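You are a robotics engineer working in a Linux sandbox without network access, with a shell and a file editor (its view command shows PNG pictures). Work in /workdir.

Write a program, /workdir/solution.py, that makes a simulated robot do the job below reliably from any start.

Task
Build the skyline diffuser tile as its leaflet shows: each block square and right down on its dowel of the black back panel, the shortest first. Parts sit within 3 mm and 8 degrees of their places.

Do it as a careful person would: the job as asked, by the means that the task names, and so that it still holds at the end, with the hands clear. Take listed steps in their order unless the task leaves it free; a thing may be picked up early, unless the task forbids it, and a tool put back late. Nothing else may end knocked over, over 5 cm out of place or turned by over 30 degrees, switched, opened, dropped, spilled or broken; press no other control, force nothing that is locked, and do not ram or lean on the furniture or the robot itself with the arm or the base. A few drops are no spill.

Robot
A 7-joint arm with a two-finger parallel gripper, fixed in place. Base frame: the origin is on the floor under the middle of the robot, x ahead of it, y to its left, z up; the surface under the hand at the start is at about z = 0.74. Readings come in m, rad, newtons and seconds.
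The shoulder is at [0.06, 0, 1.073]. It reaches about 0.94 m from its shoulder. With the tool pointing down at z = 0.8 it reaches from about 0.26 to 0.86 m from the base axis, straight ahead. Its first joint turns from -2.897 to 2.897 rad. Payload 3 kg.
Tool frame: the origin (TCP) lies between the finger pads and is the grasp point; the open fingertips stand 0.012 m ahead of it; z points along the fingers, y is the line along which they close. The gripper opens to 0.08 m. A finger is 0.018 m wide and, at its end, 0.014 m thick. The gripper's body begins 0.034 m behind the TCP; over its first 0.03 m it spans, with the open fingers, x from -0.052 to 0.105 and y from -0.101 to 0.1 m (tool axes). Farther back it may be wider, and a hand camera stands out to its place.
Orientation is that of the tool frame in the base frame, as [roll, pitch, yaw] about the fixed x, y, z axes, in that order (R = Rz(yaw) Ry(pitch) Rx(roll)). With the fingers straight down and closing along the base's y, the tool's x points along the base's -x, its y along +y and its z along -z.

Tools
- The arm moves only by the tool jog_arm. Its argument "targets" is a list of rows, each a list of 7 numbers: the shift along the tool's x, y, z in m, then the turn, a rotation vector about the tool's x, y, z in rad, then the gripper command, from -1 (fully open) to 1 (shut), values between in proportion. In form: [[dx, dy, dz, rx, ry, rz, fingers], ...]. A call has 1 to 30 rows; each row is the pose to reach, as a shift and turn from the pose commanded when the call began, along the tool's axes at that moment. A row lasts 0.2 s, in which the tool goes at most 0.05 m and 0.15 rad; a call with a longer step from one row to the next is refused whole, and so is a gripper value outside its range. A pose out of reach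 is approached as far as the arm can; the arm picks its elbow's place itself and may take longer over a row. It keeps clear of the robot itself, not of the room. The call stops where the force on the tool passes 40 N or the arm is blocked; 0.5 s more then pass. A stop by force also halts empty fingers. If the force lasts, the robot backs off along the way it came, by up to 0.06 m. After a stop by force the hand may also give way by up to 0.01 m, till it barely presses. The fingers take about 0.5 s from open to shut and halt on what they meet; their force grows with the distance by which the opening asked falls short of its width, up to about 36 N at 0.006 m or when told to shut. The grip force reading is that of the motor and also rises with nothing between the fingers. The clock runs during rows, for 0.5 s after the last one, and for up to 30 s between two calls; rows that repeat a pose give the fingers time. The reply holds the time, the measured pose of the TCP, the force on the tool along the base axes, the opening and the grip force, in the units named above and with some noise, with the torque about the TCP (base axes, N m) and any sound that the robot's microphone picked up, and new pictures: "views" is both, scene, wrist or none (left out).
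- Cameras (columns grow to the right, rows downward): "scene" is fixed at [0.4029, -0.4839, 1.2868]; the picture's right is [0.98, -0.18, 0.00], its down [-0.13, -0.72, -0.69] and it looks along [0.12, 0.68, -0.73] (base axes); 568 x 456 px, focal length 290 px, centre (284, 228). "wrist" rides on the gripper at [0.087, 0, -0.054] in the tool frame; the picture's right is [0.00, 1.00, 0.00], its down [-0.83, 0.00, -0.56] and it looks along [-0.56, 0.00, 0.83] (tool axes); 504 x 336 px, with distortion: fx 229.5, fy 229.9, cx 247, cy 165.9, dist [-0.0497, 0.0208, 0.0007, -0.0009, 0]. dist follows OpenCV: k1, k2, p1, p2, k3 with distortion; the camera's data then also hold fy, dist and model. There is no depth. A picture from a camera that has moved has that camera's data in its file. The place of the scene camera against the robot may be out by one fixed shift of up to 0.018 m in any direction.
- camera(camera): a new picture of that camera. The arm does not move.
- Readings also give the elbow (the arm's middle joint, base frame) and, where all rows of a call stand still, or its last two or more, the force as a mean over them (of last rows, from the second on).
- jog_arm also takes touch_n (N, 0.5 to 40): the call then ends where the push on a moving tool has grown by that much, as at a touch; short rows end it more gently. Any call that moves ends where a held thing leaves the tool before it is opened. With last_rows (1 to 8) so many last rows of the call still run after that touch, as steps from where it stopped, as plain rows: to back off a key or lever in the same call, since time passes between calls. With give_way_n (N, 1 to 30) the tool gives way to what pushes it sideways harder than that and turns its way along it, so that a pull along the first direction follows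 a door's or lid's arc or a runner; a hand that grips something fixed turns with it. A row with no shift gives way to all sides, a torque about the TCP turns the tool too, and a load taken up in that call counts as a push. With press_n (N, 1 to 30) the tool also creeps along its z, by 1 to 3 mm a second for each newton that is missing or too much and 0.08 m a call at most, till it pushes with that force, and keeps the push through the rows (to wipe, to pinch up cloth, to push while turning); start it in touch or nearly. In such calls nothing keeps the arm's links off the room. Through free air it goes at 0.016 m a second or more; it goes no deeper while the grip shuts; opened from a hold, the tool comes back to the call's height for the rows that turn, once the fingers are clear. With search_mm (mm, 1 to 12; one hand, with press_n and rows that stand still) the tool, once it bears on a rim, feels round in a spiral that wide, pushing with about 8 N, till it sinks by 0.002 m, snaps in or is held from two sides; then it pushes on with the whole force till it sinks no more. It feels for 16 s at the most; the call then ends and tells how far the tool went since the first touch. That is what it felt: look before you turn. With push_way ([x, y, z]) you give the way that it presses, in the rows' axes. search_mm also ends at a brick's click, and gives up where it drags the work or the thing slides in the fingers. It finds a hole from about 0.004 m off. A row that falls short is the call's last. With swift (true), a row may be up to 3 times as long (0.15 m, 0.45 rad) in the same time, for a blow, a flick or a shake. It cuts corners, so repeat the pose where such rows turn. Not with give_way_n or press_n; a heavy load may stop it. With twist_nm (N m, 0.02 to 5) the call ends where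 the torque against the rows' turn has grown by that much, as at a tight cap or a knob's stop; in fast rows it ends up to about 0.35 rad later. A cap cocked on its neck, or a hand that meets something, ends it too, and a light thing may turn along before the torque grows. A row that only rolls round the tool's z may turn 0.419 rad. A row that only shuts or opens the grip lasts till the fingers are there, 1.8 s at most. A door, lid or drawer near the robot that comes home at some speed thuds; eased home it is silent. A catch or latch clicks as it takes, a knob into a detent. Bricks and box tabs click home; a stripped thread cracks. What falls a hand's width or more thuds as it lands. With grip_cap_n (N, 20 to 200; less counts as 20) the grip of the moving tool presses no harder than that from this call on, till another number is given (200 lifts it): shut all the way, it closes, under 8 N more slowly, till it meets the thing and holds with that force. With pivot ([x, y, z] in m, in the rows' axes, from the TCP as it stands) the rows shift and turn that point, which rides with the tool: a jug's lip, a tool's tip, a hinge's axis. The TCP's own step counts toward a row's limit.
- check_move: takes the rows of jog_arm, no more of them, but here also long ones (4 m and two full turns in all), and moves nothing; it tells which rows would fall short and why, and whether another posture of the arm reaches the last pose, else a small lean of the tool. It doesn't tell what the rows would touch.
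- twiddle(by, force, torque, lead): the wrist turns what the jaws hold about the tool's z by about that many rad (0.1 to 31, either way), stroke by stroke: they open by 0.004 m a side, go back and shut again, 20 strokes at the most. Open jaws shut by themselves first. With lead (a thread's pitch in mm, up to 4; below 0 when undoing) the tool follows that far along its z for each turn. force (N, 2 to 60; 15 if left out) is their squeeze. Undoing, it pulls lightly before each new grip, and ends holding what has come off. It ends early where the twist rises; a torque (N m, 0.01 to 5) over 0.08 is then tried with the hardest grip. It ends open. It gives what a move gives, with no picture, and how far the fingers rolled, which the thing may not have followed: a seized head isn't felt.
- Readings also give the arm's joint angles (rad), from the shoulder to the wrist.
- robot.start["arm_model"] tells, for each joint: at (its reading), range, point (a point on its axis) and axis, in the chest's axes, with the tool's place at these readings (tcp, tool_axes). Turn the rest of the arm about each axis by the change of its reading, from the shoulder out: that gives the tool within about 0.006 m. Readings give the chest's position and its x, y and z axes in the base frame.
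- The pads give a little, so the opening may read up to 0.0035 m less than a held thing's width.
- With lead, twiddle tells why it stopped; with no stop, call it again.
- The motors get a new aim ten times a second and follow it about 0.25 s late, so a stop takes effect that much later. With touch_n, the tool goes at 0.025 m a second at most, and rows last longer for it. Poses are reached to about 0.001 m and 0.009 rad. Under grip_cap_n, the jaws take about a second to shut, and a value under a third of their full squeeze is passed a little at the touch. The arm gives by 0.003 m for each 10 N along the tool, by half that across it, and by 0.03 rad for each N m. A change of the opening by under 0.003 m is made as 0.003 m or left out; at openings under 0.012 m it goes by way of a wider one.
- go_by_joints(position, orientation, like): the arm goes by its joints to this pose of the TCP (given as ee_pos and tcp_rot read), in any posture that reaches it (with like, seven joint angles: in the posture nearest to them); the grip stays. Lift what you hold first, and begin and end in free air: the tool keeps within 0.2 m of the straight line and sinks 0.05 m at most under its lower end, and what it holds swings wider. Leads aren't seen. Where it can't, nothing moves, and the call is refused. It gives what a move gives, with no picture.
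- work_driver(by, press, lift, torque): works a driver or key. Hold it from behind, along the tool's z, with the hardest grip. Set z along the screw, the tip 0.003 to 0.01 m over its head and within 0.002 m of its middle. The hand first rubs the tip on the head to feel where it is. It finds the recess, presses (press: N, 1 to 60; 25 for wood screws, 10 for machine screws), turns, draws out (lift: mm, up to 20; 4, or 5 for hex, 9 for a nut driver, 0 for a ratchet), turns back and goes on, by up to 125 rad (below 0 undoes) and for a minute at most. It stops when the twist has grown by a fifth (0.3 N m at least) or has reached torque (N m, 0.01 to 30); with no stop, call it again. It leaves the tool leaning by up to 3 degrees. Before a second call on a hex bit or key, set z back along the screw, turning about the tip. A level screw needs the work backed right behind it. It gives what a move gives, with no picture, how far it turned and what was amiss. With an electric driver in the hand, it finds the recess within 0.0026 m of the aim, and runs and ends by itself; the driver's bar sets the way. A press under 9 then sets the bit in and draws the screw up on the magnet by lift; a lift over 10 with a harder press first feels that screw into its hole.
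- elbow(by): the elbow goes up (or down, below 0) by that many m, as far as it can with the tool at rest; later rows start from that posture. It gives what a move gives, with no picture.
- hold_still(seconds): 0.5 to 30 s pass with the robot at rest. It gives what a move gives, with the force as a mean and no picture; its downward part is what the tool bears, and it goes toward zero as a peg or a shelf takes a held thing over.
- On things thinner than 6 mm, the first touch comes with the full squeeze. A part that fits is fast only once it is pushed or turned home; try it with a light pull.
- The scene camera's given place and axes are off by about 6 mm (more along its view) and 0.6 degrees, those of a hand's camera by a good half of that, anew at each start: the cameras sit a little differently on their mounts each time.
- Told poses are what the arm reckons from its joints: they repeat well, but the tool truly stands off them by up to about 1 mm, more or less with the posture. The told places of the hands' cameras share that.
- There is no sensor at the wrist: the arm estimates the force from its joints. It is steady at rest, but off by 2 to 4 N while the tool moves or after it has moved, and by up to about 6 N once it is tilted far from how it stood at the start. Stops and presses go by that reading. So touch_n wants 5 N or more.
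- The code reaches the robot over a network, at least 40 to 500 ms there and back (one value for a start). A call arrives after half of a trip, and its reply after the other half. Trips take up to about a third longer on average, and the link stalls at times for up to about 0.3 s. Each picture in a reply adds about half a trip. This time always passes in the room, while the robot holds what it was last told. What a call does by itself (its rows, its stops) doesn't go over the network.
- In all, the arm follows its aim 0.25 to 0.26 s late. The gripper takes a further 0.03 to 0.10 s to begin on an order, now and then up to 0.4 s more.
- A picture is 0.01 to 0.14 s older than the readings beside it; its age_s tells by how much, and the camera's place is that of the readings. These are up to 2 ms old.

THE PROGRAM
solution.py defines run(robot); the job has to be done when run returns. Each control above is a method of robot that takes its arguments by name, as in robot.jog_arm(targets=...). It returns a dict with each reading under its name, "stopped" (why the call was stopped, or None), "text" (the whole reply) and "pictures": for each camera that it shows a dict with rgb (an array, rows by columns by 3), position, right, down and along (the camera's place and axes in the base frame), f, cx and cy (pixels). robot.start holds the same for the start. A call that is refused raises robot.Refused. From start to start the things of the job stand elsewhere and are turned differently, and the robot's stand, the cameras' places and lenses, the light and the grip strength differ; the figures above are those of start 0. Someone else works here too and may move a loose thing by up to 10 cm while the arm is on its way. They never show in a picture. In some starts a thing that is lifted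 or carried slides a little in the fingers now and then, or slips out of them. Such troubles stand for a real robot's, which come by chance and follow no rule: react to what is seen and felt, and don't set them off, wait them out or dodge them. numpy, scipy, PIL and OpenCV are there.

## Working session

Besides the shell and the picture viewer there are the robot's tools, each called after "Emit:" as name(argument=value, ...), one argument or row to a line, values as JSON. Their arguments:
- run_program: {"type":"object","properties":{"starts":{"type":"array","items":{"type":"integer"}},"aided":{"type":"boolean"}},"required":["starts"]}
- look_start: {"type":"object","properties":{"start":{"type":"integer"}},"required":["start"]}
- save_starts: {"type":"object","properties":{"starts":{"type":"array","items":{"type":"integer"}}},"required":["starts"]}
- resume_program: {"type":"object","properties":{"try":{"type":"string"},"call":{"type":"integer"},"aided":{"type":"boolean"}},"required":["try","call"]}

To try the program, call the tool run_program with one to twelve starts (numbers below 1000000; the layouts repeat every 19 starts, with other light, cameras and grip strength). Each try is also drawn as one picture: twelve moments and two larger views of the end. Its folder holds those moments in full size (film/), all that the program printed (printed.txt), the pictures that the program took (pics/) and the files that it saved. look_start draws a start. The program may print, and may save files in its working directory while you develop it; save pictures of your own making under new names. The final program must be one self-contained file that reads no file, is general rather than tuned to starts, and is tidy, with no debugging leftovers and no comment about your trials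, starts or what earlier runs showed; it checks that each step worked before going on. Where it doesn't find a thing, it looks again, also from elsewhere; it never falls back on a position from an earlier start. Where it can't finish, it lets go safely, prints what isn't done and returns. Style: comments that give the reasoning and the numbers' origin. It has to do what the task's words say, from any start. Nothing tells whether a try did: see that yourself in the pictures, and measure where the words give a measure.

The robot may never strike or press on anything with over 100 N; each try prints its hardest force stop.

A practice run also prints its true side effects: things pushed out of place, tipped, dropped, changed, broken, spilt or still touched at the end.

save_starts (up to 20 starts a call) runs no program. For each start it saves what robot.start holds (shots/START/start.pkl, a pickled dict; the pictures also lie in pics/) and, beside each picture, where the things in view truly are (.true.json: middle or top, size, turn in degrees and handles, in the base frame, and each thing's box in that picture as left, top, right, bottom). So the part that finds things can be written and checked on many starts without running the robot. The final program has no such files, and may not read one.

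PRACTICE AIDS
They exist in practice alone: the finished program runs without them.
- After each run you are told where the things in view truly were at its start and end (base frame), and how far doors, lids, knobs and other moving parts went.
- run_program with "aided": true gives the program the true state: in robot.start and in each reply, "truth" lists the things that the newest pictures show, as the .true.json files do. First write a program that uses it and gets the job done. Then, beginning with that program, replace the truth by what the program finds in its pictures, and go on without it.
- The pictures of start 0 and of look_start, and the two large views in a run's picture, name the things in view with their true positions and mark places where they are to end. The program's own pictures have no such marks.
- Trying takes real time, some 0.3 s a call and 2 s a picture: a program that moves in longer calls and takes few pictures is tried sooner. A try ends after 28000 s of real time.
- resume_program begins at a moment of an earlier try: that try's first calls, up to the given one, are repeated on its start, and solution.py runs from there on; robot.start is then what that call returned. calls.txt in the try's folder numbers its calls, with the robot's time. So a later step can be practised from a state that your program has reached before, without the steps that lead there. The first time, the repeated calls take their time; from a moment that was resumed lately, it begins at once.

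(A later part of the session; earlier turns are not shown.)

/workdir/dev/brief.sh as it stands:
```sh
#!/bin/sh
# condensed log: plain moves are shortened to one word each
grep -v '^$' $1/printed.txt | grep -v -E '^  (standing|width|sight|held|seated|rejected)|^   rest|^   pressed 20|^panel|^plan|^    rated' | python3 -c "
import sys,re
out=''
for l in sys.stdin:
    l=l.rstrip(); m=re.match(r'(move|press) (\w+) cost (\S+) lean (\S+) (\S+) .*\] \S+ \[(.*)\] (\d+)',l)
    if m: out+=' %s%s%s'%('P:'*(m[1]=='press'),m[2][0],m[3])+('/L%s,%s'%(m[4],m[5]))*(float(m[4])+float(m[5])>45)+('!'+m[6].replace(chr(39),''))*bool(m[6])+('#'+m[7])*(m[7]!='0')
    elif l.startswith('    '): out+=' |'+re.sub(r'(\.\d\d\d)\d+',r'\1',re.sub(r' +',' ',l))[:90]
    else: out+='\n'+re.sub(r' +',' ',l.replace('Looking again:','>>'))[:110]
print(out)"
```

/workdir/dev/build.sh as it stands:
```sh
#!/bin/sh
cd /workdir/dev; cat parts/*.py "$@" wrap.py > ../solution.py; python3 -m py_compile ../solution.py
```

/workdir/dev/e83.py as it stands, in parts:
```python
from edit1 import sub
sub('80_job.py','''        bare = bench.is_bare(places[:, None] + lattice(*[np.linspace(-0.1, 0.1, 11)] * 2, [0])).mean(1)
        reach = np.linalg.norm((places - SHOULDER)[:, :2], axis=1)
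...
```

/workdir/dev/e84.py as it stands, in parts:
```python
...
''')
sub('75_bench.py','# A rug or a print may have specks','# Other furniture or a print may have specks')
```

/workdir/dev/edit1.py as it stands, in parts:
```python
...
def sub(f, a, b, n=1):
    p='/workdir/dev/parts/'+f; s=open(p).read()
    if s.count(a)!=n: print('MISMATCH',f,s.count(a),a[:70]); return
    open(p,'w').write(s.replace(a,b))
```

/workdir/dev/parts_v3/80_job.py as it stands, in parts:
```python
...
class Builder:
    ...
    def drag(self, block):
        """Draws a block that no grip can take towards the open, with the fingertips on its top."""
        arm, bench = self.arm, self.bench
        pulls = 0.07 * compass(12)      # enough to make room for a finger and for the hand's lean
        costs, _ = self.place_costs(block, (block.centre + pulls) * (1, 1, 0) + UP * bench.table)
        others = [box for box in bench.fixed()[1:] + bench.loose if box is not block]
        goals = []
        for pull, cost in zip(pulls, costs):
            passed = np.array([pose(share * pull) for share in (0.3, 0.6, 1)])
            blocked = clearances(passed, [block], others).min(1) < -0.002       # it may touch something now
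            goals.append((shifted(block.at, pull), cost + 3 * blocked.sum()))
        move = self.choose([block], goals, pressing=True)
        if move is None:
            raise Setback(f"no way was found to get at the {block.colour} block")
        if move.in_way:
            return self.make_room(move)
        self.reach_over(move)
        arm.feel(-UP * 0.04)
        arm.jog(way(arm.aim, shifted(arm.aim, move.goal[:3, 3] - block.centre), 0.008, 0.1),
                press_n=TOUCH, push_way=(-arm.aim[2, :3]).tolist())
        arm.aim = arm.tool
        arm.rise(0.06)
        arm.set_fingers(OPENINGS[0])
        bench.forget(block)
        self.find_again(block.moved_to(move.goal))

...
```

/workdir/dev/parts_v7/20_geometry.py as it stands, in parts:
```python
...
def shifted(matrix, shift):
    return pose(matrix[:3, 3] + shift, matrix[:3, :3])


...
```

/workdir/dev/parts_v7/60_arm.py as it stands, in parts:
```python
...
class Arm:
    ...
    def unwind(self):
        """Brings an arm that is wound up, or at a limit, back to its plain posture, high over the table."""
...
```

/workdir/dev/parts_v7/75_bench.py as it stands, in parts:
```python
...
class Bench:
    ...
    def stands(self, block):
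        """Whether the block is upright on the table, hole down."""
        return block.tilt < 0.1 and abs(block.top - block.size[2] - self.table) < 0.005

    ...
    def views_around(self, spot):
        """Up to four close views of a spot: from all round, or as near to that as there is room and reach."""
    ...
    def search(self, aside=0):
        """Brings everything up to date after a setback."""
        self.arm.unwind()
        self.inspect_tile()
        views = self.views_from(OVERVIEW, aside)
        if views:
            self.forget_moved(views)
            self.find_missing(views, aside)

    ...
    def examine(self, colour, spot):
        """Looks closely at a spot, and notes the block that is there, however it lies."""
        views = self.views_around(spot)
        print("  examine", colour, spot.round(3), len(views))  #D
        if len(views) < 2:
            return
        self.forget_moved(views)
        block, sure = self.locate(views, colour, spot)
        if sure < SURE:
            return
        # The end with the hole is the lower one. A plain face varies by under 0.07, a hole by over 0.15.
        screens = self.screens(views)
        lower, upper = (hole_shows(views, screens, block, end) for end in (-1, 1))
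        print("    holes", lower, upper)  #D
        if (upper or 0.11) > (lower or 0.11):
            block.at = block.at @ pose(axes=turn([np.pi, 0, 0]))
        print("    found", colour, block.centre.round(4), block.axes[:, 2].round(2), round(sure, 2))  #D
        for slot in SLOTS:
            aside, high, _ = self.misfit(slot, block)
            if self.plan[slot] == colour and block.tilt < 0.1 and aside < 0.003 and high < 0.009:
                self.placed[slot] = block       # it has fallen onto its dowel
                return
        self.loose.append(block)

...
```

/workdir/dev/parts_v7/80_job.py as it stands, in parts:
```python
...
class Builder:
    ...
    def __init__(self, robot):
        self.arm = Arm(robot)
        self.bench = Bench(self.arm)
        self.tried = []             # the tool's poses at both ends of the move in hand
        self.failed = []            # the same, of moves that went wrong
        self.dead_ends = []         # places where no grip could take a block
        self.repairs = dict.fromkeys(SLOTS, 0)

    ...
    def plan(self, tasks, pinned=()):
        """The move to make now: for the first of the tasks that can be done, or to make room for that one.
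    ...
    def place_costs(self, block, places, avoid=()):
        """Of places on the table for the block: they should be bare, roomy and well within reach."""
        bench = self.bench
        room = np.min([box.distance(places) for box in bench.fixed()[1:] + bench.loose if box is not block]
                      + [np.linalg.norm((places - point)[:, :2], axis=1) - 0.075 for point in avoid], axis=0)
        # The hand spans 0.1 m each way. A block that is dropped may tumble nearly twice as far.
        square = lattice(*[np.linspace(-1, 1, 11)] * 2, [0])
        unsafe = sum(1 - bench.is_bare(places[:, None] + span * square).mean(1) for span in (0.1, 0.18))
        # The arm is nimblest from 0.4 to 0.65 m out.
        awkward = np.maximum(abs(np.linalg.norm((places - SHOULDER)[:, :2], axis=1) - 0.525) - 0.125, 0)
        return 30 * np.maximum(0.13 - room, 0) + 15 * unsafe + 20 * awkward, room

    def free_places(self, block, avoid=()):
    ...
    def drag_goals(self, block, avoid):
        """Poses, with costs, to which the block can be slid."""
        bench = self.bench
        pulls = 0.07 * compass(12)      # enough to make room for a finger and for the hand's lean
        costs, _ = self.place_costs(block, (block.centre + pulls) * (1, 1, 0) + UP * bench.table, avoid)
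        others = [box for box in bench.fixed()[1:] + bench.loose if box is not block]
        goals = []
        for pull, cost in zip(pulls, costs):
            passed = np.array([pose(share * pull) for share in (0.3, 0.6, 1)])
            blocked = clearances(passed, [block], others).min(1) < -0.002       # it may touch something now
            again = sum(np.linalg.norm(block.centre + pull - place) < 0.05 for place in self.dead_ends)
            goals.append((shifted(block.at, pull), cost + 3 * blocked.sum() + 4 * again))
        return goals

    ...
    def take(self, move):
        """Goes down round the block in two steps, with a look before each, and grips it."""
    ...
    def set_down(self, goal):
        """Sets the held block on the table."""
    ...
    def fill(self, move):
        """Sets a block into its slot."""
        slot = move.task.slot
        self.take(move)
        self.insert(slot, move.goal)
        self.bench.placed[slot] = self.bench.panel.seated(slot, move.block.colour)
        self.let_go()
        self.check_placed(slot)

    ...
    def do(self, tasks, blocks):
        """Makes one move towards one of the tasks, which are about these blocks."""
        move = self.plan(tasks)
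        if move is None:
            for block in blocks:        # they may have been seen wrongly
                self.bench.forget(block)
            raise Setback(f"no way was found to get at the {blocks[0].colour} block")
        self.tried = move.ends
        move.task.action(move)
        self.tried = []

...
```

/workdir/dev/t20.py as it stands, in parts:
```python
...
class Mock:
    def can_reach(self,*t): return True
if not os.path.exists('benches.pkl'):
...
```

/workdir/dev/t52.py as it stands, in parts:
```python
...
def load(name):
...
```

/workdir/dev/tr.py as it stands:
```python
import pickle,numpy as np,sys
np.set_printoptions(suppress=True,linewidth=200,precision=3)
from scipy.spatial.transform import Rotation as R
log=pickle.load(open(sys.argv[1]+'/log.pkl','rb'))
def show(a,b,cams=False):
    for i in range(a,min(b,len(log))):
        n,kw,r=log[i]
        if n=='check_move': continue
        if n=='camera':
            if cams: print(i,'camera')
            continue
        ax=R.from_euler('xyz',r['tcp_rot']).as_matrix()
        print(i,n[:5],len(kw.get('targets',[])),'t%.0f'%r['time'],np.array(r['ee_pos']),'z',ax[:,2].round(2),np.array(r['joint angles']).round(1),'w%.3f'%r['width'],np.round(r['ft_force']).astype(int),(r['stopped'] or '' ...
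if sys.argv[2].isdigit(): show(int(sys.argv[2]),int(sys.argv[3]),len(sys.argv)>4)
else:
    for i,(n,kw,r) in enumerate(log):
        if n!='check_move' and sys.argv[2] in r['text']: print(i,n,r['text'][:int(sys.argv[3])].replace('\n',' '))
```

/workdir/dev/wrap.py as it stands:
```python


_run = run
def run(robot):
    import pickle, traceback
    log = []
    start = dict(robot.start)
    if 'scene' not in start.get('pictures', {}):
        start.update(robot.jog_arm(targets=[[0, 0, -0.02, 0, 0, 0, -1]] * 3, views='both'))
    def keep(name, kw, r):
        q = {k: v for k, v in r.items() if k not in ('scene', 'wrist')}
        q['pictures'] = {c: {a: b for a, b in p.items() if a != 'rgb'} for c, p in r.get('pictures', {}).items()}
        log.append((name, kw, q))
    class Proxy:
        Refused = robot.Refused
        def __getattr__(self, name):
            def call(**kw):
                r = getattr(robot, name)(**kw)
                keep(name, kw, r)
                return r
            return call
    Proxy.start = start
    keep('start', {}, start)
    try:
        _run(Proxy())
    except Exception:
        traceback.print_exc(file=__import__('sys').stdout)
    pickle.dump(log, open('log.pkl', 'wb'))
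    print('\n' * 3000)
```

Emit:
run_program(
  starts=[3011,3012,3013,3014,3015,3016,3017,3018,3019,3020,3021,3022],
)

```text
start 3011: the program ran to its end; ended at 489 s after 290 calls; force stops 0; side effects: none; picture: runs/026_start3011/film.png
truly, at the start (base frame, m): white diffuser block middle [0.242, 0.727, 0.754], turned 57.0 degrees; white diffuser block middle [0.315, 0.44, 0.754], turned -40.0 degrees; orange diffuser block middle [0.536, 0.313, 0.762], turned 46.0 degrees; orange diffuser block middle [0.26, 0.404, 0.762], turned 132.0 degrees; teal diffuser block middle [0.327, 0.766, 0.769], turned -59.0 degrees; teal diffuser block middle [0.322, 0.356, 0.769], turned -35.0 degrees; grey diffuser block middle [0.579, 0.246, 0.777], turned -117.0 degrees; grey diffuser block middle [0.175, 0.567, 0.777], turned -71.0 degrees; brown diffuser block middle [0.533, 0.524, 0.784], turned 58.0 degrees; brown diffuser block middle [0.213, 0.643, 0.784], turned 141.0 degrees
truly, at the end (base frame, m): white diffuser block middle [0.373, 0.562, 0.766], turned -45.0 degrees; white diffuser block middle [0.285, 0.591, 0.766], turned -135.0 degrees; orange diffuser block middle [0.314, 0.562, 0.774], turned -135.0 degrees; orange diffuser block middle [0.401, 0.534, 0.774], turned 135.0 degrees; teal diffuser block middle [0.314, 0.621, 0.781], turned 45.0 degrees; teal diffuser block middle [0.371, 0.504, 0.781], turned -45.0 degrees; grey diffuser block middle [0.429, 0.505, 0.789], turned -135.0 degrees; grey diffuser block middle [0.344, 0.534, 0.789], turned -45.0 degrees; brown diffuser block middle [0.4, 0.475, 0.796], turned 46.0 degrees; brown diffuser block middle [0.343, 0.591, 0.796], turned 135.0 degrees; diffuser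 leaflet middle [0.531, 0.821, 0.873], turned -45.0 degrees

start 3012: the program ran to its end; ended at 1071 s after 581 calls; force stops 0; side effects: none; picture: runs/026_start3012/film.png
truly, at the start (base frame, m): white diffuser block middle [0.581, 0.232, 0.754], turned -102.0 degrees; white diffuser block middle [0.408, -0.007, 0.754], turned -71.0 degrees; orange diffuser block middle [0.563, -0.211, 0.762], turned -80.0 degrees; orange diffuser block middle [0.427, 0.066, 0.762], turned 53.0 degrees; teal diffuser block middle [0.683, 0.232, 0.769], turned -114.0 degrees; teal diffuser block middle [0.486, -0.17, 0.769], turned -21.0 degrees; grey diffuser block middle [0.644, -0.221, 0.777], turned 44.0 degrees; grey diffuser block middle [0.342, 0.108, 0.777], turned -180.0 degrees; brown diffuser block middle [0.69, 0.016, 0.784], turned -87.0 degrees; brown diffuser block middle [0.457, 0.268, 0.784], turned 30.0 degrees; red scrap tray middle [0.38, -0.405, 0.752], turned -90.0 degrees; microphone capsule middle [0.59, -0.445, 0.753], turned -90.0 degrees
truly, at the end (base frame, m): white diffuser block middle [0.561, 0.035, 0.766], turned 0.0 degrees; white diffuser block middle [0.519, 0.117, 0.766], turned -91.0 degrees; orange diffuser block middle [0.561, -0.006, 0.774], turned 0.0 degrees; orange diffuser block middle [0.52, 0.077, 0.774], turned 0.0 degrees; teal diffuser block middle [0.56, 0.117, 0.781], turned -90.0 degrees; teal diffuser block middle [0.519, -0.007, 0.781], turned 0.0 degrees; grey diffuser block middle [0.519, 0.035, 0.789], turned 0.0 degrees; grey diffuser block middle [0.56, -0.047, 0.789], turned -180.0 degrees; brown diffuser block middle [0.56, 0.076, 0.796], turned -90.0 degrees; brown diffuser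 block middle [0.519, -0.048, 0.796], turned -90.0 degrees; diffuser leaflet middle [0.839, -0.043, 0.873], turned -91.0 degrees

start 3013: the program ran to its end; ended at 529 s after 326 calls; force stops 0; side effects: none; picture: runs/026_start3013/film.png
truly, at the start (base frame, m): white diffuser block middle [0.508, 0.321, 0.754], turned -117.0 degrees; white diffuser block middle [0.362, 0.115, 0.754], turned -135.0 degrees; orange diffuser block middle [0.528, -0.057, 0.762], turned 34.0 degrees; orange diffuser block middle [0.366, 0.242, 0.762], turned 40.0 degrees; teal diffuser block middle [0.661, 0.224, 0.769], turned 5.0 degrees; teal diffuser block middle [0.413, 0.035, 0.769], turned 115.0 degrees; grey diffuser block middle [0.648, -0.007, 0.777], turned 153.0 degrees; grey diffuser block middle [0.361, 0.335, 0.777], turned -111.0 degrees; brown diffuser block middle [0.632, -0.079, 0.784], turned 132.0 degrees; brown diffuser block middle [0.445, 0.246, 0.784], turned 94.0 degrees
truly, at the end (base frame, m): white diffuser block middle [0.561, 0.134, 0.766], turned 90.0 degrees; white diffuser block middle [0.52, 0.217, 0.766], turned 90.0 degrees; orange diffuser block middle [0.519, 0.176, 0.774], turned 90.0 degrees; orange diffuser block middle [0.561, 0.094, 0.774], turned -90.0 degrees; teal diffuser block middle [0.519, 0.093, 0.781], turned 0.0 degrees; teal diffuser block middle [0.56, 0.216, 0.781], turned 90.0 degrees; grey diffuser block middle [0.52, 0.134, 0.789], turned -180.0 degrees; grey diffuser block middle [0.561, 0.052, 0.789], turned -90.0 degrees; brown diffuser block middle [0.56, 0.176, 0.796], turned -180.0 degrees; brown diffuser block middle [0.519, 0.053, 0.796], turned 90.0 degrees; diffuser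 leaflet middle [0.856, 0.116, 0.873], turned -90.0 degrees

start 3014: the program ran to its end; ended at 893 s after 498 calls; force stops 0; side effects: none; picture: runs/026_start3014/film.png
truly, at the start (base frame, m): white diffuser block middle [0.582, 0.291, 0.754], turned 153.0 degrees; white diffuser block middle [0.415, 0.07, 0.754], turned -95.0 degrees; orange diffuser block middle [0.549, -0.189, 0.762], turned 178.0 degrees; orange diffuser block middle [0.434, 0.152, 0.762], turned -118.0 degrees; teal diffuser block middle [0.67, 0.243, 0.769], turned -75.0 degrees; teal diffuser block middle [0.339, -0.083, 0.769], turned -147.0 degrees; grey diffuser block middle [0.545, -0.314, 0.777], turned -40.0 degrees; grey diffuser block middle [0.32, 0.191, 0.777], turned -57.0 degrees; brown diffuser block middle [0.692, -0.122, 0.784], turned 14.0 degrees; brown diffuser block middle [0.506, 0.217, 0.784], turned 43.0 degrees; diffuser leaflet middle [0.856, 0.0, 0.873], turned -92.0 degrees
truly, at the end (base frame, m): white diffuser block middle [0.561, 0.035, 0.766], turned 90.0 degrees; white diffuser block middle [0.52, 0.116, 0.766], turned -90.0 degrees; orange diffuser block middle [0.561, -0.006, 0.774], turned -90.0 degrees; orange diffuser block middle [0.519, 0.076, 0.774], turned 1.0 degrees; teal diffuser block middle [0.52, -0.007, 0.781], turned 90.0 degrees; teal diffuser block middle [0.561, 0.117, 0.781], turned -180.0 degrees; grey diffuser block middle [0.519, 0.034, 0.789], turned 89.0 degrees; grey diffuser block middle [0.561, -0.048, 0.789], turned 0.0 degrees; brown diffuser block middle [0.56, 0.076, 0.796], turned 0.0 degrees; brown diffuser block middle [0.519, -0.047, 0.796], turned 0.0 degrees; diffuser leaflet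 middle [0.856, 0.0, 0.873], turned -92.0 degrees

start 3015: the program ran to its end; ended at 2784 s after 3453 calls; force stops 0; side effects: none; picture: runs/026_start3015/film.png
truly, at the start (base frame, m): white diffuser block middle [0.195, 0.724, 0.754], turned -38.0 degrees; white diffuser block middle [0.315, 0.403, 0.754], turned 71.0 degrees; orange diffuser block middle [0.609, 0.348, 0.762], turned -31.0 degrees; orange diffuser block middle [0.247, 0.511, 0.762], turned 55.0 degrees; teal diffuser block middle [0.302, 0.722, 0.769], turned 1.0 degrees; teal diffuser block middle [0.374, 0.328, 0.769], turned 21.0 degrees; grey diffuser block middle [0.616, 0.48, 0.777], turned -141.0 degrees; grey diffuser block middle [0.166, 0.492, 0.777], turned 37.0 degrees; brown diffuser block middle [0.538, 0.515, 0.784], turned 148.0 degrees; brown diffuser block middle [0.119, 0.579, 0.784], turned -77.0 degrees; red scrap tray middle [0.555, 0.124, 0.752], turned -45.0 degrees; microphone capsule middle [0.732, 0.244, 0.753], turned -45.0 degrees
truly, at the end (base frame, m): white diffuser block middle [0.372, 0.562, 0.766], turned -45.0 degrees; white diffuser block middle [0.285, 0.591, 0.766], turned 135.0 degrees; orange diffuser block middle [0.314, 0.562, 0.774], turned 45.0 degrees; orange diffuser block middle [0.401, 0.533, 0.774], turned 135.0 degrees; teal diffuser block middle [0.313, 0.62, 0.781], turned -45.0 degrees; teal diffuser block middle [0.372, 0.505, 0.781], turned 45.0 degrees; grey diffuser block middle [0.344, 0.533, 0.789], turned -137.0 degrees; grey diffuser block middle [0.43, 0.504, 0.789], turned 135.0 degrees; brown diffuser block middle [0.4, 0.476, 0.796], turned 135.0 degrees; brown diffuser block middle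 [0.342, 0.591, 0.796], turned -135.0 degrees; diffuser leaflet middle [0.519, 0.791, 0.873], turned -56.0 degrees

start 3016: the program ran to its end; ended at 556 s after 327 calls; force stops 0; side effects: none; picture: runs/026_start3016/film.png
truly, at the start (base frame, m): white diffuser block middle [0.398, 0.669, 0.754], turned 12.0 degrees; white diffuser block middle [0.341, 0.333, 0.754], turned 169.0 degrees; orange diffuser block middle [0.692, 0.285, 0.762], turned -140.0 degrees; orange diffuser block middle [0.255, 0.379, 0.762], turned -70.0 degrees; teal diffuser block middle [0.298, 0.68, 0.769], turned -179.0 degrees; teal diffuser block middle [0.43, 0.232, 0.769], turned -123.0 degrees; grey diffuser block middle [0.566, 0.378, 0.777], turned -48.0 degrees; grey diffuser block middle [0.194, 0.34, 0.777], turned -80.0 degrees; brown diffuser block middle [0.545, 0.301, 0.784], turned 106.0 degrees; brown diffuser block middle [0.183, 0.535, 0.784], turned -25.0 degrees; snake plant middle [0.0, 0.693, 0.8], turned -135.0 degrees
truly, at the end (base frame, m): white diffuser block middle [0.407, 0.456, 0.766], turned 135.0 degrees; white diffuser block middle [0.32, 0.485, 0.766], turned -45.0 degrees; orange diffuser block middle [0.349, 0.456, 0.774], turned -45.0 degrees; orange diffuser block middle [0.437, 0.427, 0.774], turned 45.0 degrees; teal diffuser block middle [0.349, 0.514, 0.781], turned 135.0 degrees; teal diffuser block middle [0.407, 0.398, 0.781], turned -135.0 degrees; grey diffuser block middle [0.379, 0.428, 0.789], turned 44.0 degrees; grey diffuser block middle [0.465, 0.398, 0.789], turned -135.0 degrees; brown diffuser block middle [0.436, 0.369, 0.796], turned 135.0 degrees; brown diffuser block middle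 [0.377, 0.485, 0.796], turned -135.0 degrees; diffuser leaflet middle [0.653, 0.626, 0.873], turned -45.0 degrees

start 3017: the program ran to its end; ended at 523 s after 288 calls; force stops 0; side effects: none; picture: runs/026_start3017/film.png
truly, at the start (base frame, m): white diffuser block middle [0.147, 0.674, 0.754], turned -131.0 degrees; white diffuser block middle [0.298, 0.389, 0.754], turned -50.0 degrees; orange diffuser block middle [0.548, 0.254, 0.762], turned 1.0 degrees; orange diffuser block middle [0.209, 0.492, 0.762], turned -76.0 degrees; teal diffuser block middle [0.255, 0.751, 0.769], turned 176.0 degrees; teal diffuser block middle [0.287, 0.267, 0.769], turned -11.0 degrees; grey diffuser block middle [0.593, 0.354, 0.777], turned -14.0 degrees; grey diffuser block middle [0.11, 0.408, 0.777], turned 133.0 degrees; brown diffuser block middle [0.432, 0.329, 0.784], turned -93.0 degrees; brown diffuser block middle [0.033, 0.53, 0.784], turned -25.0 degrees; red scrap tray middle [0.52, 0.088, 0.752], turned -45.0 degrees; microphone capsule middle [0.696, 0.209, 0.753], turned -45.0 degrees; microphone sleeve middle [0.753, 0.152, 0.77], turned -45.0 degrees; microphone windscreen middle [0.866, 0.039, 0.765], turned -45.0 degrees
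truly, at the end (base frame, m): white diffuser block middle [0.336, 0.527, 0.766], turned 135.0 degrees; white diffuser block middle [0.249, 0.555, 0.766], turned -45.0 degrees; orange diffuser block middle [0.365, 0.498, 0.774], turned 45.0 degrees; orange diffuser block middle [0.278, 0.527, 0.774], turned 45.0 degrees; teal diffuser block middle [0.278, 0.585, 0.781], turned -135.0 degrees; teal diffuser block middle [0.336, 0.469, 0.781], turned -44.0 degrees; grey diffuser block middle [0.393, 0.469, 0.789], turned -45.0 degrees; grey diffuser block middle [0.308, 0.498, 0.789], turned 46.0 degrees; brown diffuser block middle [0.365, 0.439, 0.796], turned -135.0 degrees; brown diffuser block middle [0.306, 0.556, 0.796], turned -45.0 degrees; diffuser leaflet middle [0.505, 0.635, 0.873], turned -43.0 degrees

start 3018: the program ran to its end; ended at 567 s after 322 calls; force stops 0; side effects: none; picture: runs/026_start3018/film.png
truly, at the start (base frame, m): white diffuser block middle [0.682, 0.187, 0.754], turned -51.0 degrees; white diffuser block middle [0.375, -0.021, 0.754], turned 159.0 degrees; orange diffuser block middle [0.433, -0.273, 0.762], turned -76.0 degrees; orange diffuser block middle [0.42, -0.09, 0.762], turned 175.0 degrees; teal diffuser block middle [0.552, 0.144, 0.769], turned -173.0 degrees; teal diffuser block middle [0.459, -0.183, 0.769], turned 151.0 degrees; grey diffuser block middle [0.644, -0.256, 0.777], turned -29.0 degrees; grey diffuser block middle [0.355, 0.17, 0.777], turned 155.0 degrees; brown diffuser block middle [0.583, -0.162, 0.784], turned -135.0 degrees; brown diffuser block middle [0.473, 0.166, 0.784], turned -61.0 degrees; diffuser leaflet middle [0.823, -0.086, 0.873], turned -99.0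 degrees
truly, at the end (base frame, m): white diffuser block middle [0.561, -0.015, 0.766], turned 0.0 degrees; white diffuser block middle [0.519, 0.067, 0.766], turned 0.0 degrees; orange diffuser block middle [0.519, 0.026, 0.774], turned 90.0 degrees; orange diffuser block middle [0.561, -0.056, 0.774], turned 90.0 degrees; teal diffuser block middle [0.56, 0.067, 0.781], turned 180.0 degrees; teal diffuser block middle [0.519, -0.056, 0.781], turned -180.0 degrees; grey diffuser block middle [0.561, -0.097, 0.789], turned -90.0 degrees; grey diffuser block middle [0.52, -0.015, 0.789], turned 88.0 degrees; brown diffuser block middle [0.56, 0.026, 0.796], turned -90.0 degrees; brown diffuser block middle [0.519, -0.097, 0.796], turned -90.0 degrees; diffuser leaflet middle [0.823, -0.086, 0.873], turned -99.0 degrees

start 3019: the program ran to its end; ended at 500 s after 317 calls; force stops 0; side effects: none; picture: runs/026_start3019/film.png
truly, at the start (base frame, m): white diffuser block middle [0.634, 0.284, 0.754], turned 118.0 degrees; white diffuser block middle [0.343, -0.013, 0.754], turned -94.0 degrees; orange diffuser block middle [0.4, -0.121, 0.762], turned -21.0 degrees; orange diffuser block middle [0.383, 0.153, 0.762], turned -94.0 degrees; teal diffuser block middle [0.696, 0.368, 0.769], turned -138.0 degrees; teal diffuser block middle [0.421, 0.068, 0.769], turned -75.0 degrees; grey diffuser block middle [0.544, -0.103, 0.777], turned 159.0 degrees; grey diffuser block middle [0.353, 0.307, 0.777], turned -44.0 degrees; brown diffuser block middle [0.661, 0.031, 0.784], turned -156.0 degrees; brown diffuser block middle [0.443, 0.261, 0.784], turned 178.0 degrees; diffuser leaflet middle [0.827, 0.089, 0.873], turned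 -97.0 degrees; microphone capsule middle [0.59, -0.345, 0.753], turned -90.0 degrees; red scrap tray middle [0.38, -0.305, 0.752], turned -90.0 degrees
truly, at the end (base frame, m): white diffuser block middle [0.519, 0.217, 0.766], turned -90.0 degrees; white diffuser block middle [0.561, 0.135, 0.766], turned -1.0 degrees; orange diffuser block middle [0.519, 0.176, 0.774], turned 88.0 degrees; orange diffuser block middle [0.561, 0.094, 0.774], turned -90.0 degrees; teal diffuser block middle [0.56, 0.217, 0.781], turned -91.0 degrees; teal diffuser block middle [0.519, 0.094, 0.781], turned -90.0 degrees; grey diffuser block middle [0.52, 0.135, 0.789], turned -90.0 degrees; grey diffuser block middle [0.56, 0.054, 0.789], turned -91.0 degrees; brown diffuser block middle [0.56, 0.176, 0.796], turned 180.0 degrees; brown diffuser block middle [0.519, 0.053, 0.796], turned -180.0 degrees; diffuser leaflet middle [0.827, 0.089, 0.873], turned -97.0 degrees

start 3020: the program ran to its end; ended at 675 s after 417 calls; force stops 0; side effects: none; picture: runs/026_start3020/film.png
truly, at the start (base frame, m): white diffuser block middle [0.569, 0.242, 0.754], turned -120.0 degrees; white diffuser block middle [0.313, 0.028, 0.754], turned 61.0 degrees; orange diffuser block middle [0.62, -0.309, 0.762], turned -90.0 degrees; orange diffuser block middle [0.4, 0.051, 0.762], turned 20.0 degrees; teal diffuser block middle [0.66, 0.197, 0.769], turned -60.0 degrees; teal diffuser block middle [0.461, -0.127, 0.769], turned 131.0 degrees; grey diffuser block middle [0.681, -0.241, 0.777], turned 3.0 degrees; grey diffuser block middle [0.324, 0.137, 0.777], turned -123.0 degrees; brown diffuser block middle [0.626, -0.153, 0.784], turned -115.0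 degrees; brown diffuser block middle [0.432, 0.19, 0.784], turned -34.0 degrees
truly, at the end (base frame, m): white diffuser block middle [0.519, 0.116, 0.766], turned 180.0 degrees; white diffuser block middle [0.561, 0.035, 0.766], turned 0.0 degrees; orange diffuser block middle [0.561, -0.006, 0.774], turned 180.0 degrees; orange diffuser block middle [0.519, 0.076, 0.774], turned 180.0 degrees; teal diffuser block middle [0.561, 0.117, 0.781], turned 180.0 degrees; teal diffuser block middle [0.519, -0.006, 0.781], turned 180.0 degrees; grey diffuser block middle [0.56, -0.048, 0.789], turned 90.0 degrees; grey diffuser block middle [0.52, 0.035, 0.789], turned 89.0 degrees; brown diffuser block middle [0.56, 0.076, 0.796], turned -90.0 degrees; brown diffuser block middle [0.519, -0.047, 0.796], turned -90.0 degrees; diffuser leaflet middle [0.81, 0.026, 0.873], turned -89.0 degrees

start 3021: the program ran to its end; ended at 1121 s after 533 calls; force stops 0; side effects: none; picture: runs/026_start3021/film.png
truly, at the start (base frame, m): white diffuser block middle [0.758, 0.208, 0.754], turned 62.0 degrees; white diffuser block middle [0.557, -0.037, 0.754], turned -110.0 degrees; orange diffuser block middle [0.746, -0.251, 0.762], turned -167.0 degrees; orange diffuser block middle [0.556, 0.072, 0.762], turned -110.0 degrees; teal diffuser block middle [0.778, 0.105, 0.769], turned 23.0 degrees; teal diffuser block middle [0.584, -0.163, 0.769], turned -101.0 degrees; grey diffuser block middle [0.677, -0.327, 0.777], turned -84.0 degrees; grey diffuser block middle [0.499, 0.184, 0.777], turned 53.0 degrees; brown diffuser block middle [0.824, -0.144, 0.784], turned 94.0 degrees; brown diffuser block middle [0.619, 0.168, 0.784],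 turned -155.0 degrees
truly, at the end (base frame, m): white diffuser block middle [0.71, -0.015, 0.766], turned -90.0 degrees; white diffuser block middle [0.67, 0.066, 0.766], turned -90.0 degrees; orange diffuser block middle [0.669, 0.026, 0.774], turned -90.0 degrees; orange diffuser block middle [0.71, -0.056, 0.774], turned 90.0 degrees; teal diffuser block middle [0.71, 0.066, 0.781], turned 0.0 degrees; teal diffuser block middle [0.67, -0.057, 0.781], turned 90.0 degrees; grey diffuser block middle [0.67, -0.015, 0.789], turned 88.0 degrees; grey diffuser block middle [0.71, -0.097, 0.789], turned 90.0 degrees; brown diffuser block middle [0.71, 0.025, 0.796], turned 90.0 degrees; brown diffuser block middle [0.669, -0.097, 0.796], turned 0.0 degrees; diffuser leaflet middle [1.004, -0.015, 0.873], turned -90.0 degrees

start 3022: the program ran to its end; ended at 881 s after 461 calls; force stops 0; side effects: none; picture: runs/026_start3022/film.png
truly, at the start (base frame, m): white diffuser block middle [0.618, 0.236, 0.754], turned 72.0 degrees; white diffuser block middle [0.38, -0.104, 0.754], turned -16.0 degrees; orange diffuser block middle [0.54, -0.351, 0.762], turned 112.0 degrees; orange diffuser block middle [0.418, 0.071, 0.762], turned -112.0 degrees; teal diffuser block middle [0.693, 0.172, 0.769], turned -64.0 degrees; teal diffuser block middle [0.459, -0.228, 0.769], turned -39.0 degrees; grey diffuser block middle [0.635, -0.278, 0.777], turned 134.0 degrees; grey diffuser block middle [0.503, 0.168, 0.777], turned -61.0 degrees; brown diffuser block middle [0.701, -0.14, 0.784], turned -39.0 degrees; brown diffuser block middle [0.404, 0.174, 0.784], turned -114.0 degrees; red scrap tray middle [0.38, -0.455, 0.752],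 turned -90.0 degrees; microphone capsule middle [0.59, -0.495, 0.753], turned -90.0 degrees
truly, at the end (base frame, m): white diffuser block middle [0.561, -0.015, 0.766], turned 0.0 degrees; white diffuser block middle [0.519, 0.067, 0.766], turned 90.0 degrees; orange diffuser block middle [0.52, 0.026, 0.774], turned -180.0 degrees; orange diffuser block middle [0.561, -0.056, 0.774], turned 90.0 degrees; teal diffuser block middle [0.56, 0.067, 0.781], turned -91.0 degrees; teal diffuser block middle [0.519, -0.056, 0.781], turned 0.0 degrees; grey diffuser block middle [0.519, -0.015, 0.789], turned 90.0 degrees; grey diffuser block middle [0.56, -0.097, 0.789], turned 0.0 degrees; brown diffuser block middle [0.56, 0.025, 0.796], turned -180.0 degrees; brown diffuser block middle [0.519, -0.097, 0.796], turned 180.0 degrees; diffuser leaflet middle [0.854, -0.015, 0.873], turned -90.0 degrees
```

```bash
cd /workdir/dev; for s in 3015; do echo "== $s"; ./brief.sh ../runs/026_start$s | cut -c1-250; done
```

```text
== 3015
 w3.4 w4.8 o1.0 o2.3 t0.5 t0.7 g1.3 g1.7
>> the block slipped out of the fingers.
 examine grey [0.143 0.432 0.76 ] 4 | holes None 0.456 | found grey [0.128 0.413 0.76 ] [-0.37 -0.93 -0. ] 0.65 g18.6/L20,59
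 examine grey [0.51 0.345 0.778] 3 | holes None 0.030 | found grey [0.515 0.338 0.776] [-0. 0. 1.] 0.71 g1.0
 examine grey [0.539 0.345 0.777] 4 | holes None 0.030 | found grey [0.538 0.344 0.776] [-0. 0. 1.] 0.68 g1.0
 examine grey [0.539 0.346 0.777] 4 | holes None 0.027 | found grey [0.537 0.344 0.776] [-0. 0. 1.] 0.67 g1.0
 examine grey [0.538 0.346 0.776] 4 | holes None 0.030 | found grey [0.538 0.345 0.776] [-0. 0. 1.] 0.7 g1.0
 examine grey [0.539 0.346 0.776] 4 | holes None 0.029 | found grey [0.538 0.345 0.776] [-0. 0. 1.] 0.68 g1.0
 examine grey [0.539 0.345 0.777] 4 | holes None 0.028 | found grey [0.538 0.343 0.776] [-0. 0. 1.] 0.7 g1.0
 examine grey [0.539 0.345 0.776] 4 | holes None 0.028 | found grey [0.537 0.343 0.776] [-0. 0. 1.] 0.71 g1.0
 examine grey [0.539 0.345 0.776] 4 | holes None 0.030 | found grey [0.538 0.344 0.776] [-0. 0. 1.] 0.7 g1.0
 examine grey [0.539 0.345 0.777] 4 | holes None 0.026 | found grey [0.538 0.344 0.776] [-0. 0. 1.] 0.71 g1.0
 examine grey [0.54 0.345 0.776] 4 | holes None 0.033 | found grey [0.538 0.344 0.776] [-0. 0. 1.] 0.71 g1.0
 slid? [-0.9, -0.8, 0.4, -1.2, 12.8, -0.1] share 0.98
 examine grey [0.539 0.345 0.776] 4 | holes None 0.031 | found grey [0.538 0.344 0.776] [-0. 0. 1.] 0.69 g1.0
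 examine grey [0.539 0.345 0.777] 4 | holes None 0.031 | found grey [0.538 0.344 0.776] [-0. 0. 1.] 0.66 g1.0
 examine grey [0.539 0.345 0.777] 4 | holes None 0.028 | found grey [0.537 0.344 0.776] [-0. 0. 1.] 0.72 g1.0
 examine grey [0.539 0.345 0.776] 4 | holes None 0.029 | found grey [0.538 0.344 0.776] [-0. 0. 1.] 0.73 g1.0
 examine grey [0.54 0.345 0.776] 4 | holes None 0.032 | found grey [0.539 0.344 0.776] [-0. 0. 1.] 0.72 g1.0
 examine grey [0.539 0.345 0.776] 4 | holes None 0.031 | found grey [0.538 0.344 0.776] [-0. 0. 1.] 0.7 g1.0
 slid? [-0.6, -0.9, 0.4, 0.2, 12.9, -0.3] share 0.98
 examine grey [0.539 0.345 0.776] 4 | holes None 0.033 | found grey [0.538 0.344 0.776] [-0. 0. 1.] 0.7 g1.0
 examine grey [0.539 0.345 0.776] 4 | holes None 0.037 | found grey [0.538 0.344 0.776] [-0. 0. 1.] 0.69 g1.0
 examine grey [0.539 0.346 0.777] 4 | holes None 0.032 | found grey [0.537 0.344 0.776] [-0. 0. 1.] 0.75 g1.0
 examine grey [0.54 0.345 0.776] 4 | holes None 0.034 | found grey [0.538 0.344 0.776] [-0. 0. 1.] 0.7 g1.0
 examine grey [0.539 0.345 0.776] 4 | holes None 0.029 | found grey [0.538 0.344 0.776] [-0. 0. 1.] 0.73 g1.0
 examine grey [0.539 0.345 0.777] 4 | holes None 0.031 | found grey [0.538 0.344 0.776] [-0. 0. 1.] 0.71 g1.0
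 examine grey [0.54 0.345 0.776] 4 | holes None 0.033 | found grey [0.539 0.344 0.776] [-0. 0. 1.] 0.7 g1.0
 examine grey [0.539 0.345 0.777] 4 | holes None 0.028 | found grey [0.538 0.344 0.776] [-0. 0. 1.] 0.71 g1.0
 examine grey [0.54 0.345 0.777] 4 | holes None 0.027 | found grey [0.538 0.344 0.776] [-0. 0. 1.] 0.69 g1.0
 examine grey [0.539 0.344 0.777] 4 | holes None 0.030 | found grey [0.538 0.344 0.776] [-0. 0. 1.] 0.74 g1.0
>> the block slipped out of the fingers.
 unwound [ 0.7 -0.5 0. 2.4 0. 1.2 0.1]
 examine grey [0.593 0.426 0.76 ] 4 | tumbled 0.45 | holes 0.174 None | found grey [0.579 0.407 0.76 ] [0.45 0.9 0. ] 0.52 g29.1/L20,59!brown b4.5
 examine brown [0.359 0.375 0.784] 4 | holes None 0.021 | found brown [0.358 0.373 0.784 ] [-0. 0. 1.] 0.69 g13.1/L20,59
 examine grey [0.539 0.344 0.779] 4 | holes None 0.014 | found grey [0.545 0.335 0.776] [-0. 0. 1.] 0.69 g1.1 b0.6 b0.6
10 of 10 blocks are on their dowels.
```

```bash
cd /workdir/dev; python3 - <<'E'
import pickle,numpy as np,re,collections
L=pickle.load(open('../runs/026_start3015/log.pkl','rb'))
idx=[i for i,(n,kw,r) in enumerate(L) if n=='check_move']
runs=[];s=idx[0]
for a,b in zip(idx,idx[1:]+[10**9]):
    if b!=a+1:
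        if a-s>20: runs.append((s,a))
        s=b
print(len(runs),runs[:4])
s,a=runs[1]
print(L[s-1][0],[x[2]['joint angles'] for x in L[:s] if 'joint angles' in x[2] and x[0]!='check_move'][-1])
for i in (s,s+1,s+2,s+10,s+11,a-2,a): print(i,len(L[i][1]['targets']),L[i][2]['text'][:600].replace('\n',' '),'\n')
print(runs[0][0])
E
python3 tr.py ../runs/026_start3015 262 330 | cut -c1-150 | awk 'NR%2==1'
```

```text
26 [(296, 370), (411, 485), (526, 600), (641, 715)]
camera [2.838, -0.607, -2.128, 2.042, -0.494, 0.826, 1.85]
411 7 would fall short: row 6, 7 (row 6: joint 1 at its end (1 is at the shoulder); short by 0.045 m and 0.401 rad; another posture of the arm reaches the last pose) 

412 3 every row is in reach 

413 7 would fall short: row 6, 7 (row 6: joint 1, 7 at its end (1 is at the shoulder); short by 0.046 m and 0.332 rad; another posture of the arm reaches the last pose) 

421 7 would fall short: row 6, 7 (row 6: joint 1, 7 at its end (1 is at the shoulder); short by 0.047 m and 0.314 rad; another posture of the arm reaches the last pose) 

422 3 every row is in reach 

483 6 would fall short: row 5, 6 (row 5: joint 1 at its end (1 is at the shoulder); short by 0.102 m and 0.087 rad; another posture of the arm reaches the last pose) 

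485 6 every row is in reach 

296
262 jog_a 20 t452 [0.228 0.382 0.91 ] z [-0.02 -0.01 -1.  ] [ 2.5 -0.5 -1.5  2.6 -0.8  0.8  1.1] w0.040 [-1  1 -2]  
264 jog_a 11 t459 [0.514 0.344 0.83 ] z [-0.53  0.68 -0.52] [ 2.5 -1.2 -2.1  2.  -0.   0.9  1.2] w0.040 [ 2 -1  0]  
267 jog_a 4 t462 [0.513 0.341 0.812] z [-0.52  0.68 -0.52] [ 2.8 -0.9 -2.3  2.   0.4  0.9  0.9] w0.040 [ 1 -3  2]  
269 jog_a 3 t466 [0.513 0.341 0.799] z [-0.52  0.68 -0.52] [ 2.7 -1.1 -2.2  2.   0.2  0.8  1. ] w0.047 [ 0 -3  1]  
280 jog_a 20 t474 [0.527 0.32  0.884] z [-0.54 -0.13 -0.83] [ 2.8 -1.  -2.   1.6 -0.6  1.6  0.7] w0.047 [ 1  0 -2]  
282 jog_a 10 t481 [0.551 0.283 0.894] z [-0.09  0.12 -0.99] [ 2.4 -1.2 -1.7  2.1 -1.1  1.2 -1. ] w0.047 [ 1 -1  0]  
286 jog_a 20 t488 [0.45  0.299 0.894] z [ 0.12  0.09 -0.99] [ 2.6 -0.3 -2.   2.5 -0.6  0.4  0.4] w0.047 [0 0 0]  
288 elbow 0 t490 [0.45  0.299 0.894] z [ 0.12  0.09 -0.99] [ 2.7 -0.2 -2.1  2.5 -0.4  0.4  0.3] w0.047 [ 0  0 -1]  SHORT
293 jog_a 4 t496 [0.485 0.373 0.91 ] z [-0.1   0.11 -0.99] [ 2.8 -0.6 -2.1  2.1 -0.5  0.8  1.8] w0.047 [-1 -2  0]  
```

```bash
cd /workdir/dev; for s in 3012 3014 3020 3021 3022; do echo "== $s"; ./brief.sh ../runs/026_start$s | sed -E 's/ \| holes [^|]*//; s/\| found [a-z]+ \[[^]]*\]/F/' | cut -c1-200; done
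```

```text
== 3012
 w4.5
 slid? [-0.7, 0.9, 5.2, 0.5, -45.1, 0.4] share 1.00 w6.5
>> the block slipped out of the fingers.
 examine white [0.748 0.052 0.76 ] 3 | tumbled 0.04
 examine white [0.532 0.22 0.76 ] 4 | tumbled 0.36F [-0.8 -0.6 0. ] 0.41 w30.7/L20,48!brown b7.8
 examine brown [ 0.409 -0.095 0.784] 4F [0. 0. 1.] 0.67 w14.7/L20,48
 examine white [ 0.439 -0.245 0.758] 4 | tumbled 0.52F [ 0. -0. 1.] 0.54 w3.9 o1.9
>> the orange block is not where it was.
 examine orange [0.444 0.118 0.762] 4F [-0. -0. 1.] 0.73 o2.1 o2.9 t0.9 t1.9 g1.2
>> the block slipped out of the fingers.
 examine grey [ 0.622 -0.311 0.76 ] 4 | tumbled 0.42F [-0.24 -0.97 0. ] 0.42 P:g2.6
 examine grey [ 0.554 -0.291 0.76 ] 4 | tumbled 0.51F [-0.25 -0.97 0. ] 0.56 g8.5/L40,39
 slid? [-1.7, -0.5, 0.0, 0.5, -18.5, -1.3] share 0.80
 examine grey [ 0.499 -0.245 0.78 ] 4F [0. 0. 1.] 0.66 g0.9 g2.4 b0.6 b1.5
10 of 10 blocks are on their dowels.
== 3014
 w4.0 w22.2!brown b4.3
>> the block slipped out of the fingers.
 examine brown [ 0.352 -0.031 0.76 ] 4 | tumbled 0.47F [-0.95 -0.31 -0. ] 0.49 b17.4
 slid? [-0.8, 0.8, 0.3, -0.1, -7.6, 2.2] share 0.85
 examine brown [ 0.41 -0.215 0.776] 4 | tumbled 0.49F [-0.51 -0.86 0. ] 0.6 b11.9/L30,50
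 examine brown [ 0.411 -0.214 0.784] 4 | tumbled 0.45F [0. 0. 1.] 0.54 w6.2
>> the block slipped out of the fingers.
 examine white [0.597 0.243 0.754] 4 | tumbled 0.4F [-0. -0. 1.] 0.45 w7.0 o1.6 o4.0 t0.8
>> the block slipped out of the fingers.
 examine teal [0.66 0.225 0.769] 4F [0. 0. 1.] 0.66 t2.0
 slid? [-1.6, -0.6, 0.3, 0.6, 14.1, -1.1] share 0.97 t2.9 g0.8 g4.0 b0.5 b0.6
10 of 10 blocks are on their dowels.
== 3020
 w4.6
>> the block slipped out of the fingers.
 examine white [0.522 0.121 0.754] 4F [-0. 0. 1.] 0.68 w20.3!brown b4.0
 examine brown [ 0.5 -0.246 0.784] 4 | tumbled 0.55F [-0. 0. 1.] 0.59 w4.3 w24.5/L30,30!orange o6.8
 examine orange [0.44 0.204 0.761] 4F [-0. 0. 1.] 0.76 w8.5/L30,30 o1.4 o2.4 t0.5 t5.7 g4.7 g5.0 b0.6 b1.0
10 of 10 blocks are on their dowels.
== 3021
 w3.3
 pressed 30 -0.3 w5.5 o1.3 o1.3 t0.5
>> the block slipped out of the fingers.
 examine teal [ 0.614 -0.273 0.76 ] 4 | tumbled 0.52F [ 0.47 -0.88 0. ] 0.54 t25.7/L40,36!grey g4.7
>> the block slipped out of the fingers.
 examine grey [ 0.671 -0.42 0.76 ] 4 | tumbled 0.42F [-0.06 -1. -0. ] 0.46 t8.5/L40,36
 examine teal [ 0.59 -0.234 0.771] 4F [-0. 0. 1.] 0.87 g17.3/L20,59
 examine grey [ 0.561 -0.114 0.779] 4 | tumbled 0.5F [-0. 0. 1.] 0.56 t1.3 t0.5 g1.0 g2.5 b0.9
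>> the block slipped out of the fingers.
 examine brown [0.599 0.213 0.76 ] 4 | tumbled 0.41F [-0.45 0.89 0. ] 0.48 b14.3/L50,40
 examine brown [ 0.62 -0.264 0.783] 4F [-0. 0. 1.] 0.67 b1.6 b1.0
10 of 10 blocks are on their dowels.
== 3022
 w4.5 w6.5 o1.2 o1.9 t0.5 t3.6 g0.9 g1.1 b0.6 b3.9
>> the block slipped out of the fingers.
 examine brown [ 0.719 -0.087 0.76 ] 4 | tumbled 0.53F [-0.14 0.99 0. ] 0.59 P:b6.2
 examine brown [ 0.669 -0.014 0.76 ] 4 | tumbled 0.48F [-0.12 0.99 -0. ] 0.48 P:b4.7
 examine brown [0.634 0.045 0.76 ] 4 | tumbled 0.53F [-0.13 0.99 0. ] 0.56 P:b5.8
 examine brown [0.633 0.115 0.76 ] 4 | tumbled 0.51F [-0.14 0.99 0. ] 0.56 b11.8/L20,60
 examine brown [ 0.47 -0.265 0.785] 4F [0. 0. 1.] 0.67 b0.9
10 of 10 blocks are on their dowels.
```

```bash
cd /workdir/dev; export OMP_NUM_THREADS=1 OPENBLAS_NUM_THREADS=1; cat > e85.py <<'E'
from edit1 import sub
sub('75_bench.py','''        views = self.views_around(spot)
''','''        self.arm.unwind()
        views = self.views_around(spot)
''')
sub('80_job.py','''        move = self.plan(tasks)
        if move is None:''','''        self.arm.unwind()       # or good moves would seem to be out of reach
        move = self.plan(tasks)
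        if move is None:''')
sub('80_job.py','''        self.dead_ends = []         # places where no grip could take a block
''','''        self.dead_ends = []         # places from which a block had to be shifted
''')
sub('80_job.py','''        return 30 * np.maximum(0.13 - room, 0) + 15 * unsafe + 20 * awkward, room
''','''        again = sum(np.linalg.norm((places - place)[:, :2], axis=1) < 0.05 for place in self.dead_ends)
        return 30 * np.maximum(0.13 - room, 0) + 15 * unsafe + 20 * awkward + 4 * again, room
''')
sub('80_job.py','''            again = sum(np.linalg.norm(block.centre + pull - place) < 0.05 for place in self.dead_ends)
            goals.append((shifted(block.at, pull), cost + 3 * blocked.sum() + 4 * again))
''','''            goals.append((shifted(block.at, pull), cost + 3 * blocked.sum()))
''')
sub('80_job.py','''        self.take(move)
        self.set_down(move.goal)
''','''        if self.bench.stands(move.block):
            self.dead_ends.append(move.block.centre)
        self.take(move)
        self.set_down(move.goal)
''')
sub('80_job.py','"""Of places on the table for the block: they should be bare, roomy and well within reach."""','"""Of places on the table for the block: they should be roomy, safe, well within reach and untried."""')
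E
python3 e85.py; sed -i 's/    def can_reach(self,\*t): return True/    def can_reach(self,*t): return True\n    def unwind(self): pass/' t20.py; (python3 t76.py 38 & python3 t20.py 11 40 2; wait) | cut -c1-220
```

```text
FAIL lay 18 n 4 grey tilt 90 at [0.25 0.25] r 0.79 axis [0.4 0.9]: D11 tL14 tS10 no way was found to get at the grey block 5s
19 layouts, ok 38 of 38, extra moves 2.13, edge distance pct [0.08 0.12 0.14 0.19], <0.13: 0.19, carry mean 0.22 max 0.65
39 of 40
```

```bash
cd /workdir/dev; rm -rf parts_v7; cp -r parts parts_v7; ./build.sh; cat > ev.sh <<'E'
#!/bin/sh
# one line per run: the moves and setbacks only
for d in ../runs/$1_start*; do
  printf '%s: ' "${d##*start}"
  ./brief.sh $d | sed -E 's/ \| holes [^|]*//; s/\| found [a-z]+ \[[^]]*\] \[[^]]*\]/F/; s/ \| tumbled [^ F]*//; s/ examine ([a-z])[a-z]* \[[^]]*\] /(\1/; s/ slid\? \[[^]]*\] share [0-9.]*//; s/>> the block slipped out of the fingers./SLIP/; s/ unwound .*/UNW/; s/ blocks are on their dowels.//; s/\/L[0-9,]*//g; s/([a-z][0-9]+)\.[0-9]/\1/g' | tr '\n' ' ' | tr -s ' ' | cut -c1-700; echo
done | grep -v '^$'
E
chmod +x ev.sh; ./ev.sh 026 | head -3
```

```text
3011:  w5 w7 o1 o2 t0 t2 g0 g1 b0 b0 10 of 10 
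3012:  w4 w6 SLIP (w3 (w4F 0.41 w30!brown b7 (b4F 0.67 w14 (w4F 0.54 w3 o1 >> the orange block is not where it was. (o4F 0.73 o2 o2 t0 t1 g1 SLIP (g4F 0.42 P:g2 (g4F 0.56 g8 (g4F 0.66 g0 g2 b0 b1 10 of 10 
3013:  w9 w6 o3 >> the orange block is not where it was. (o4F 0.7 o5 o13 t0 t0 g1 g2 b0 b0 10 of 10 
```

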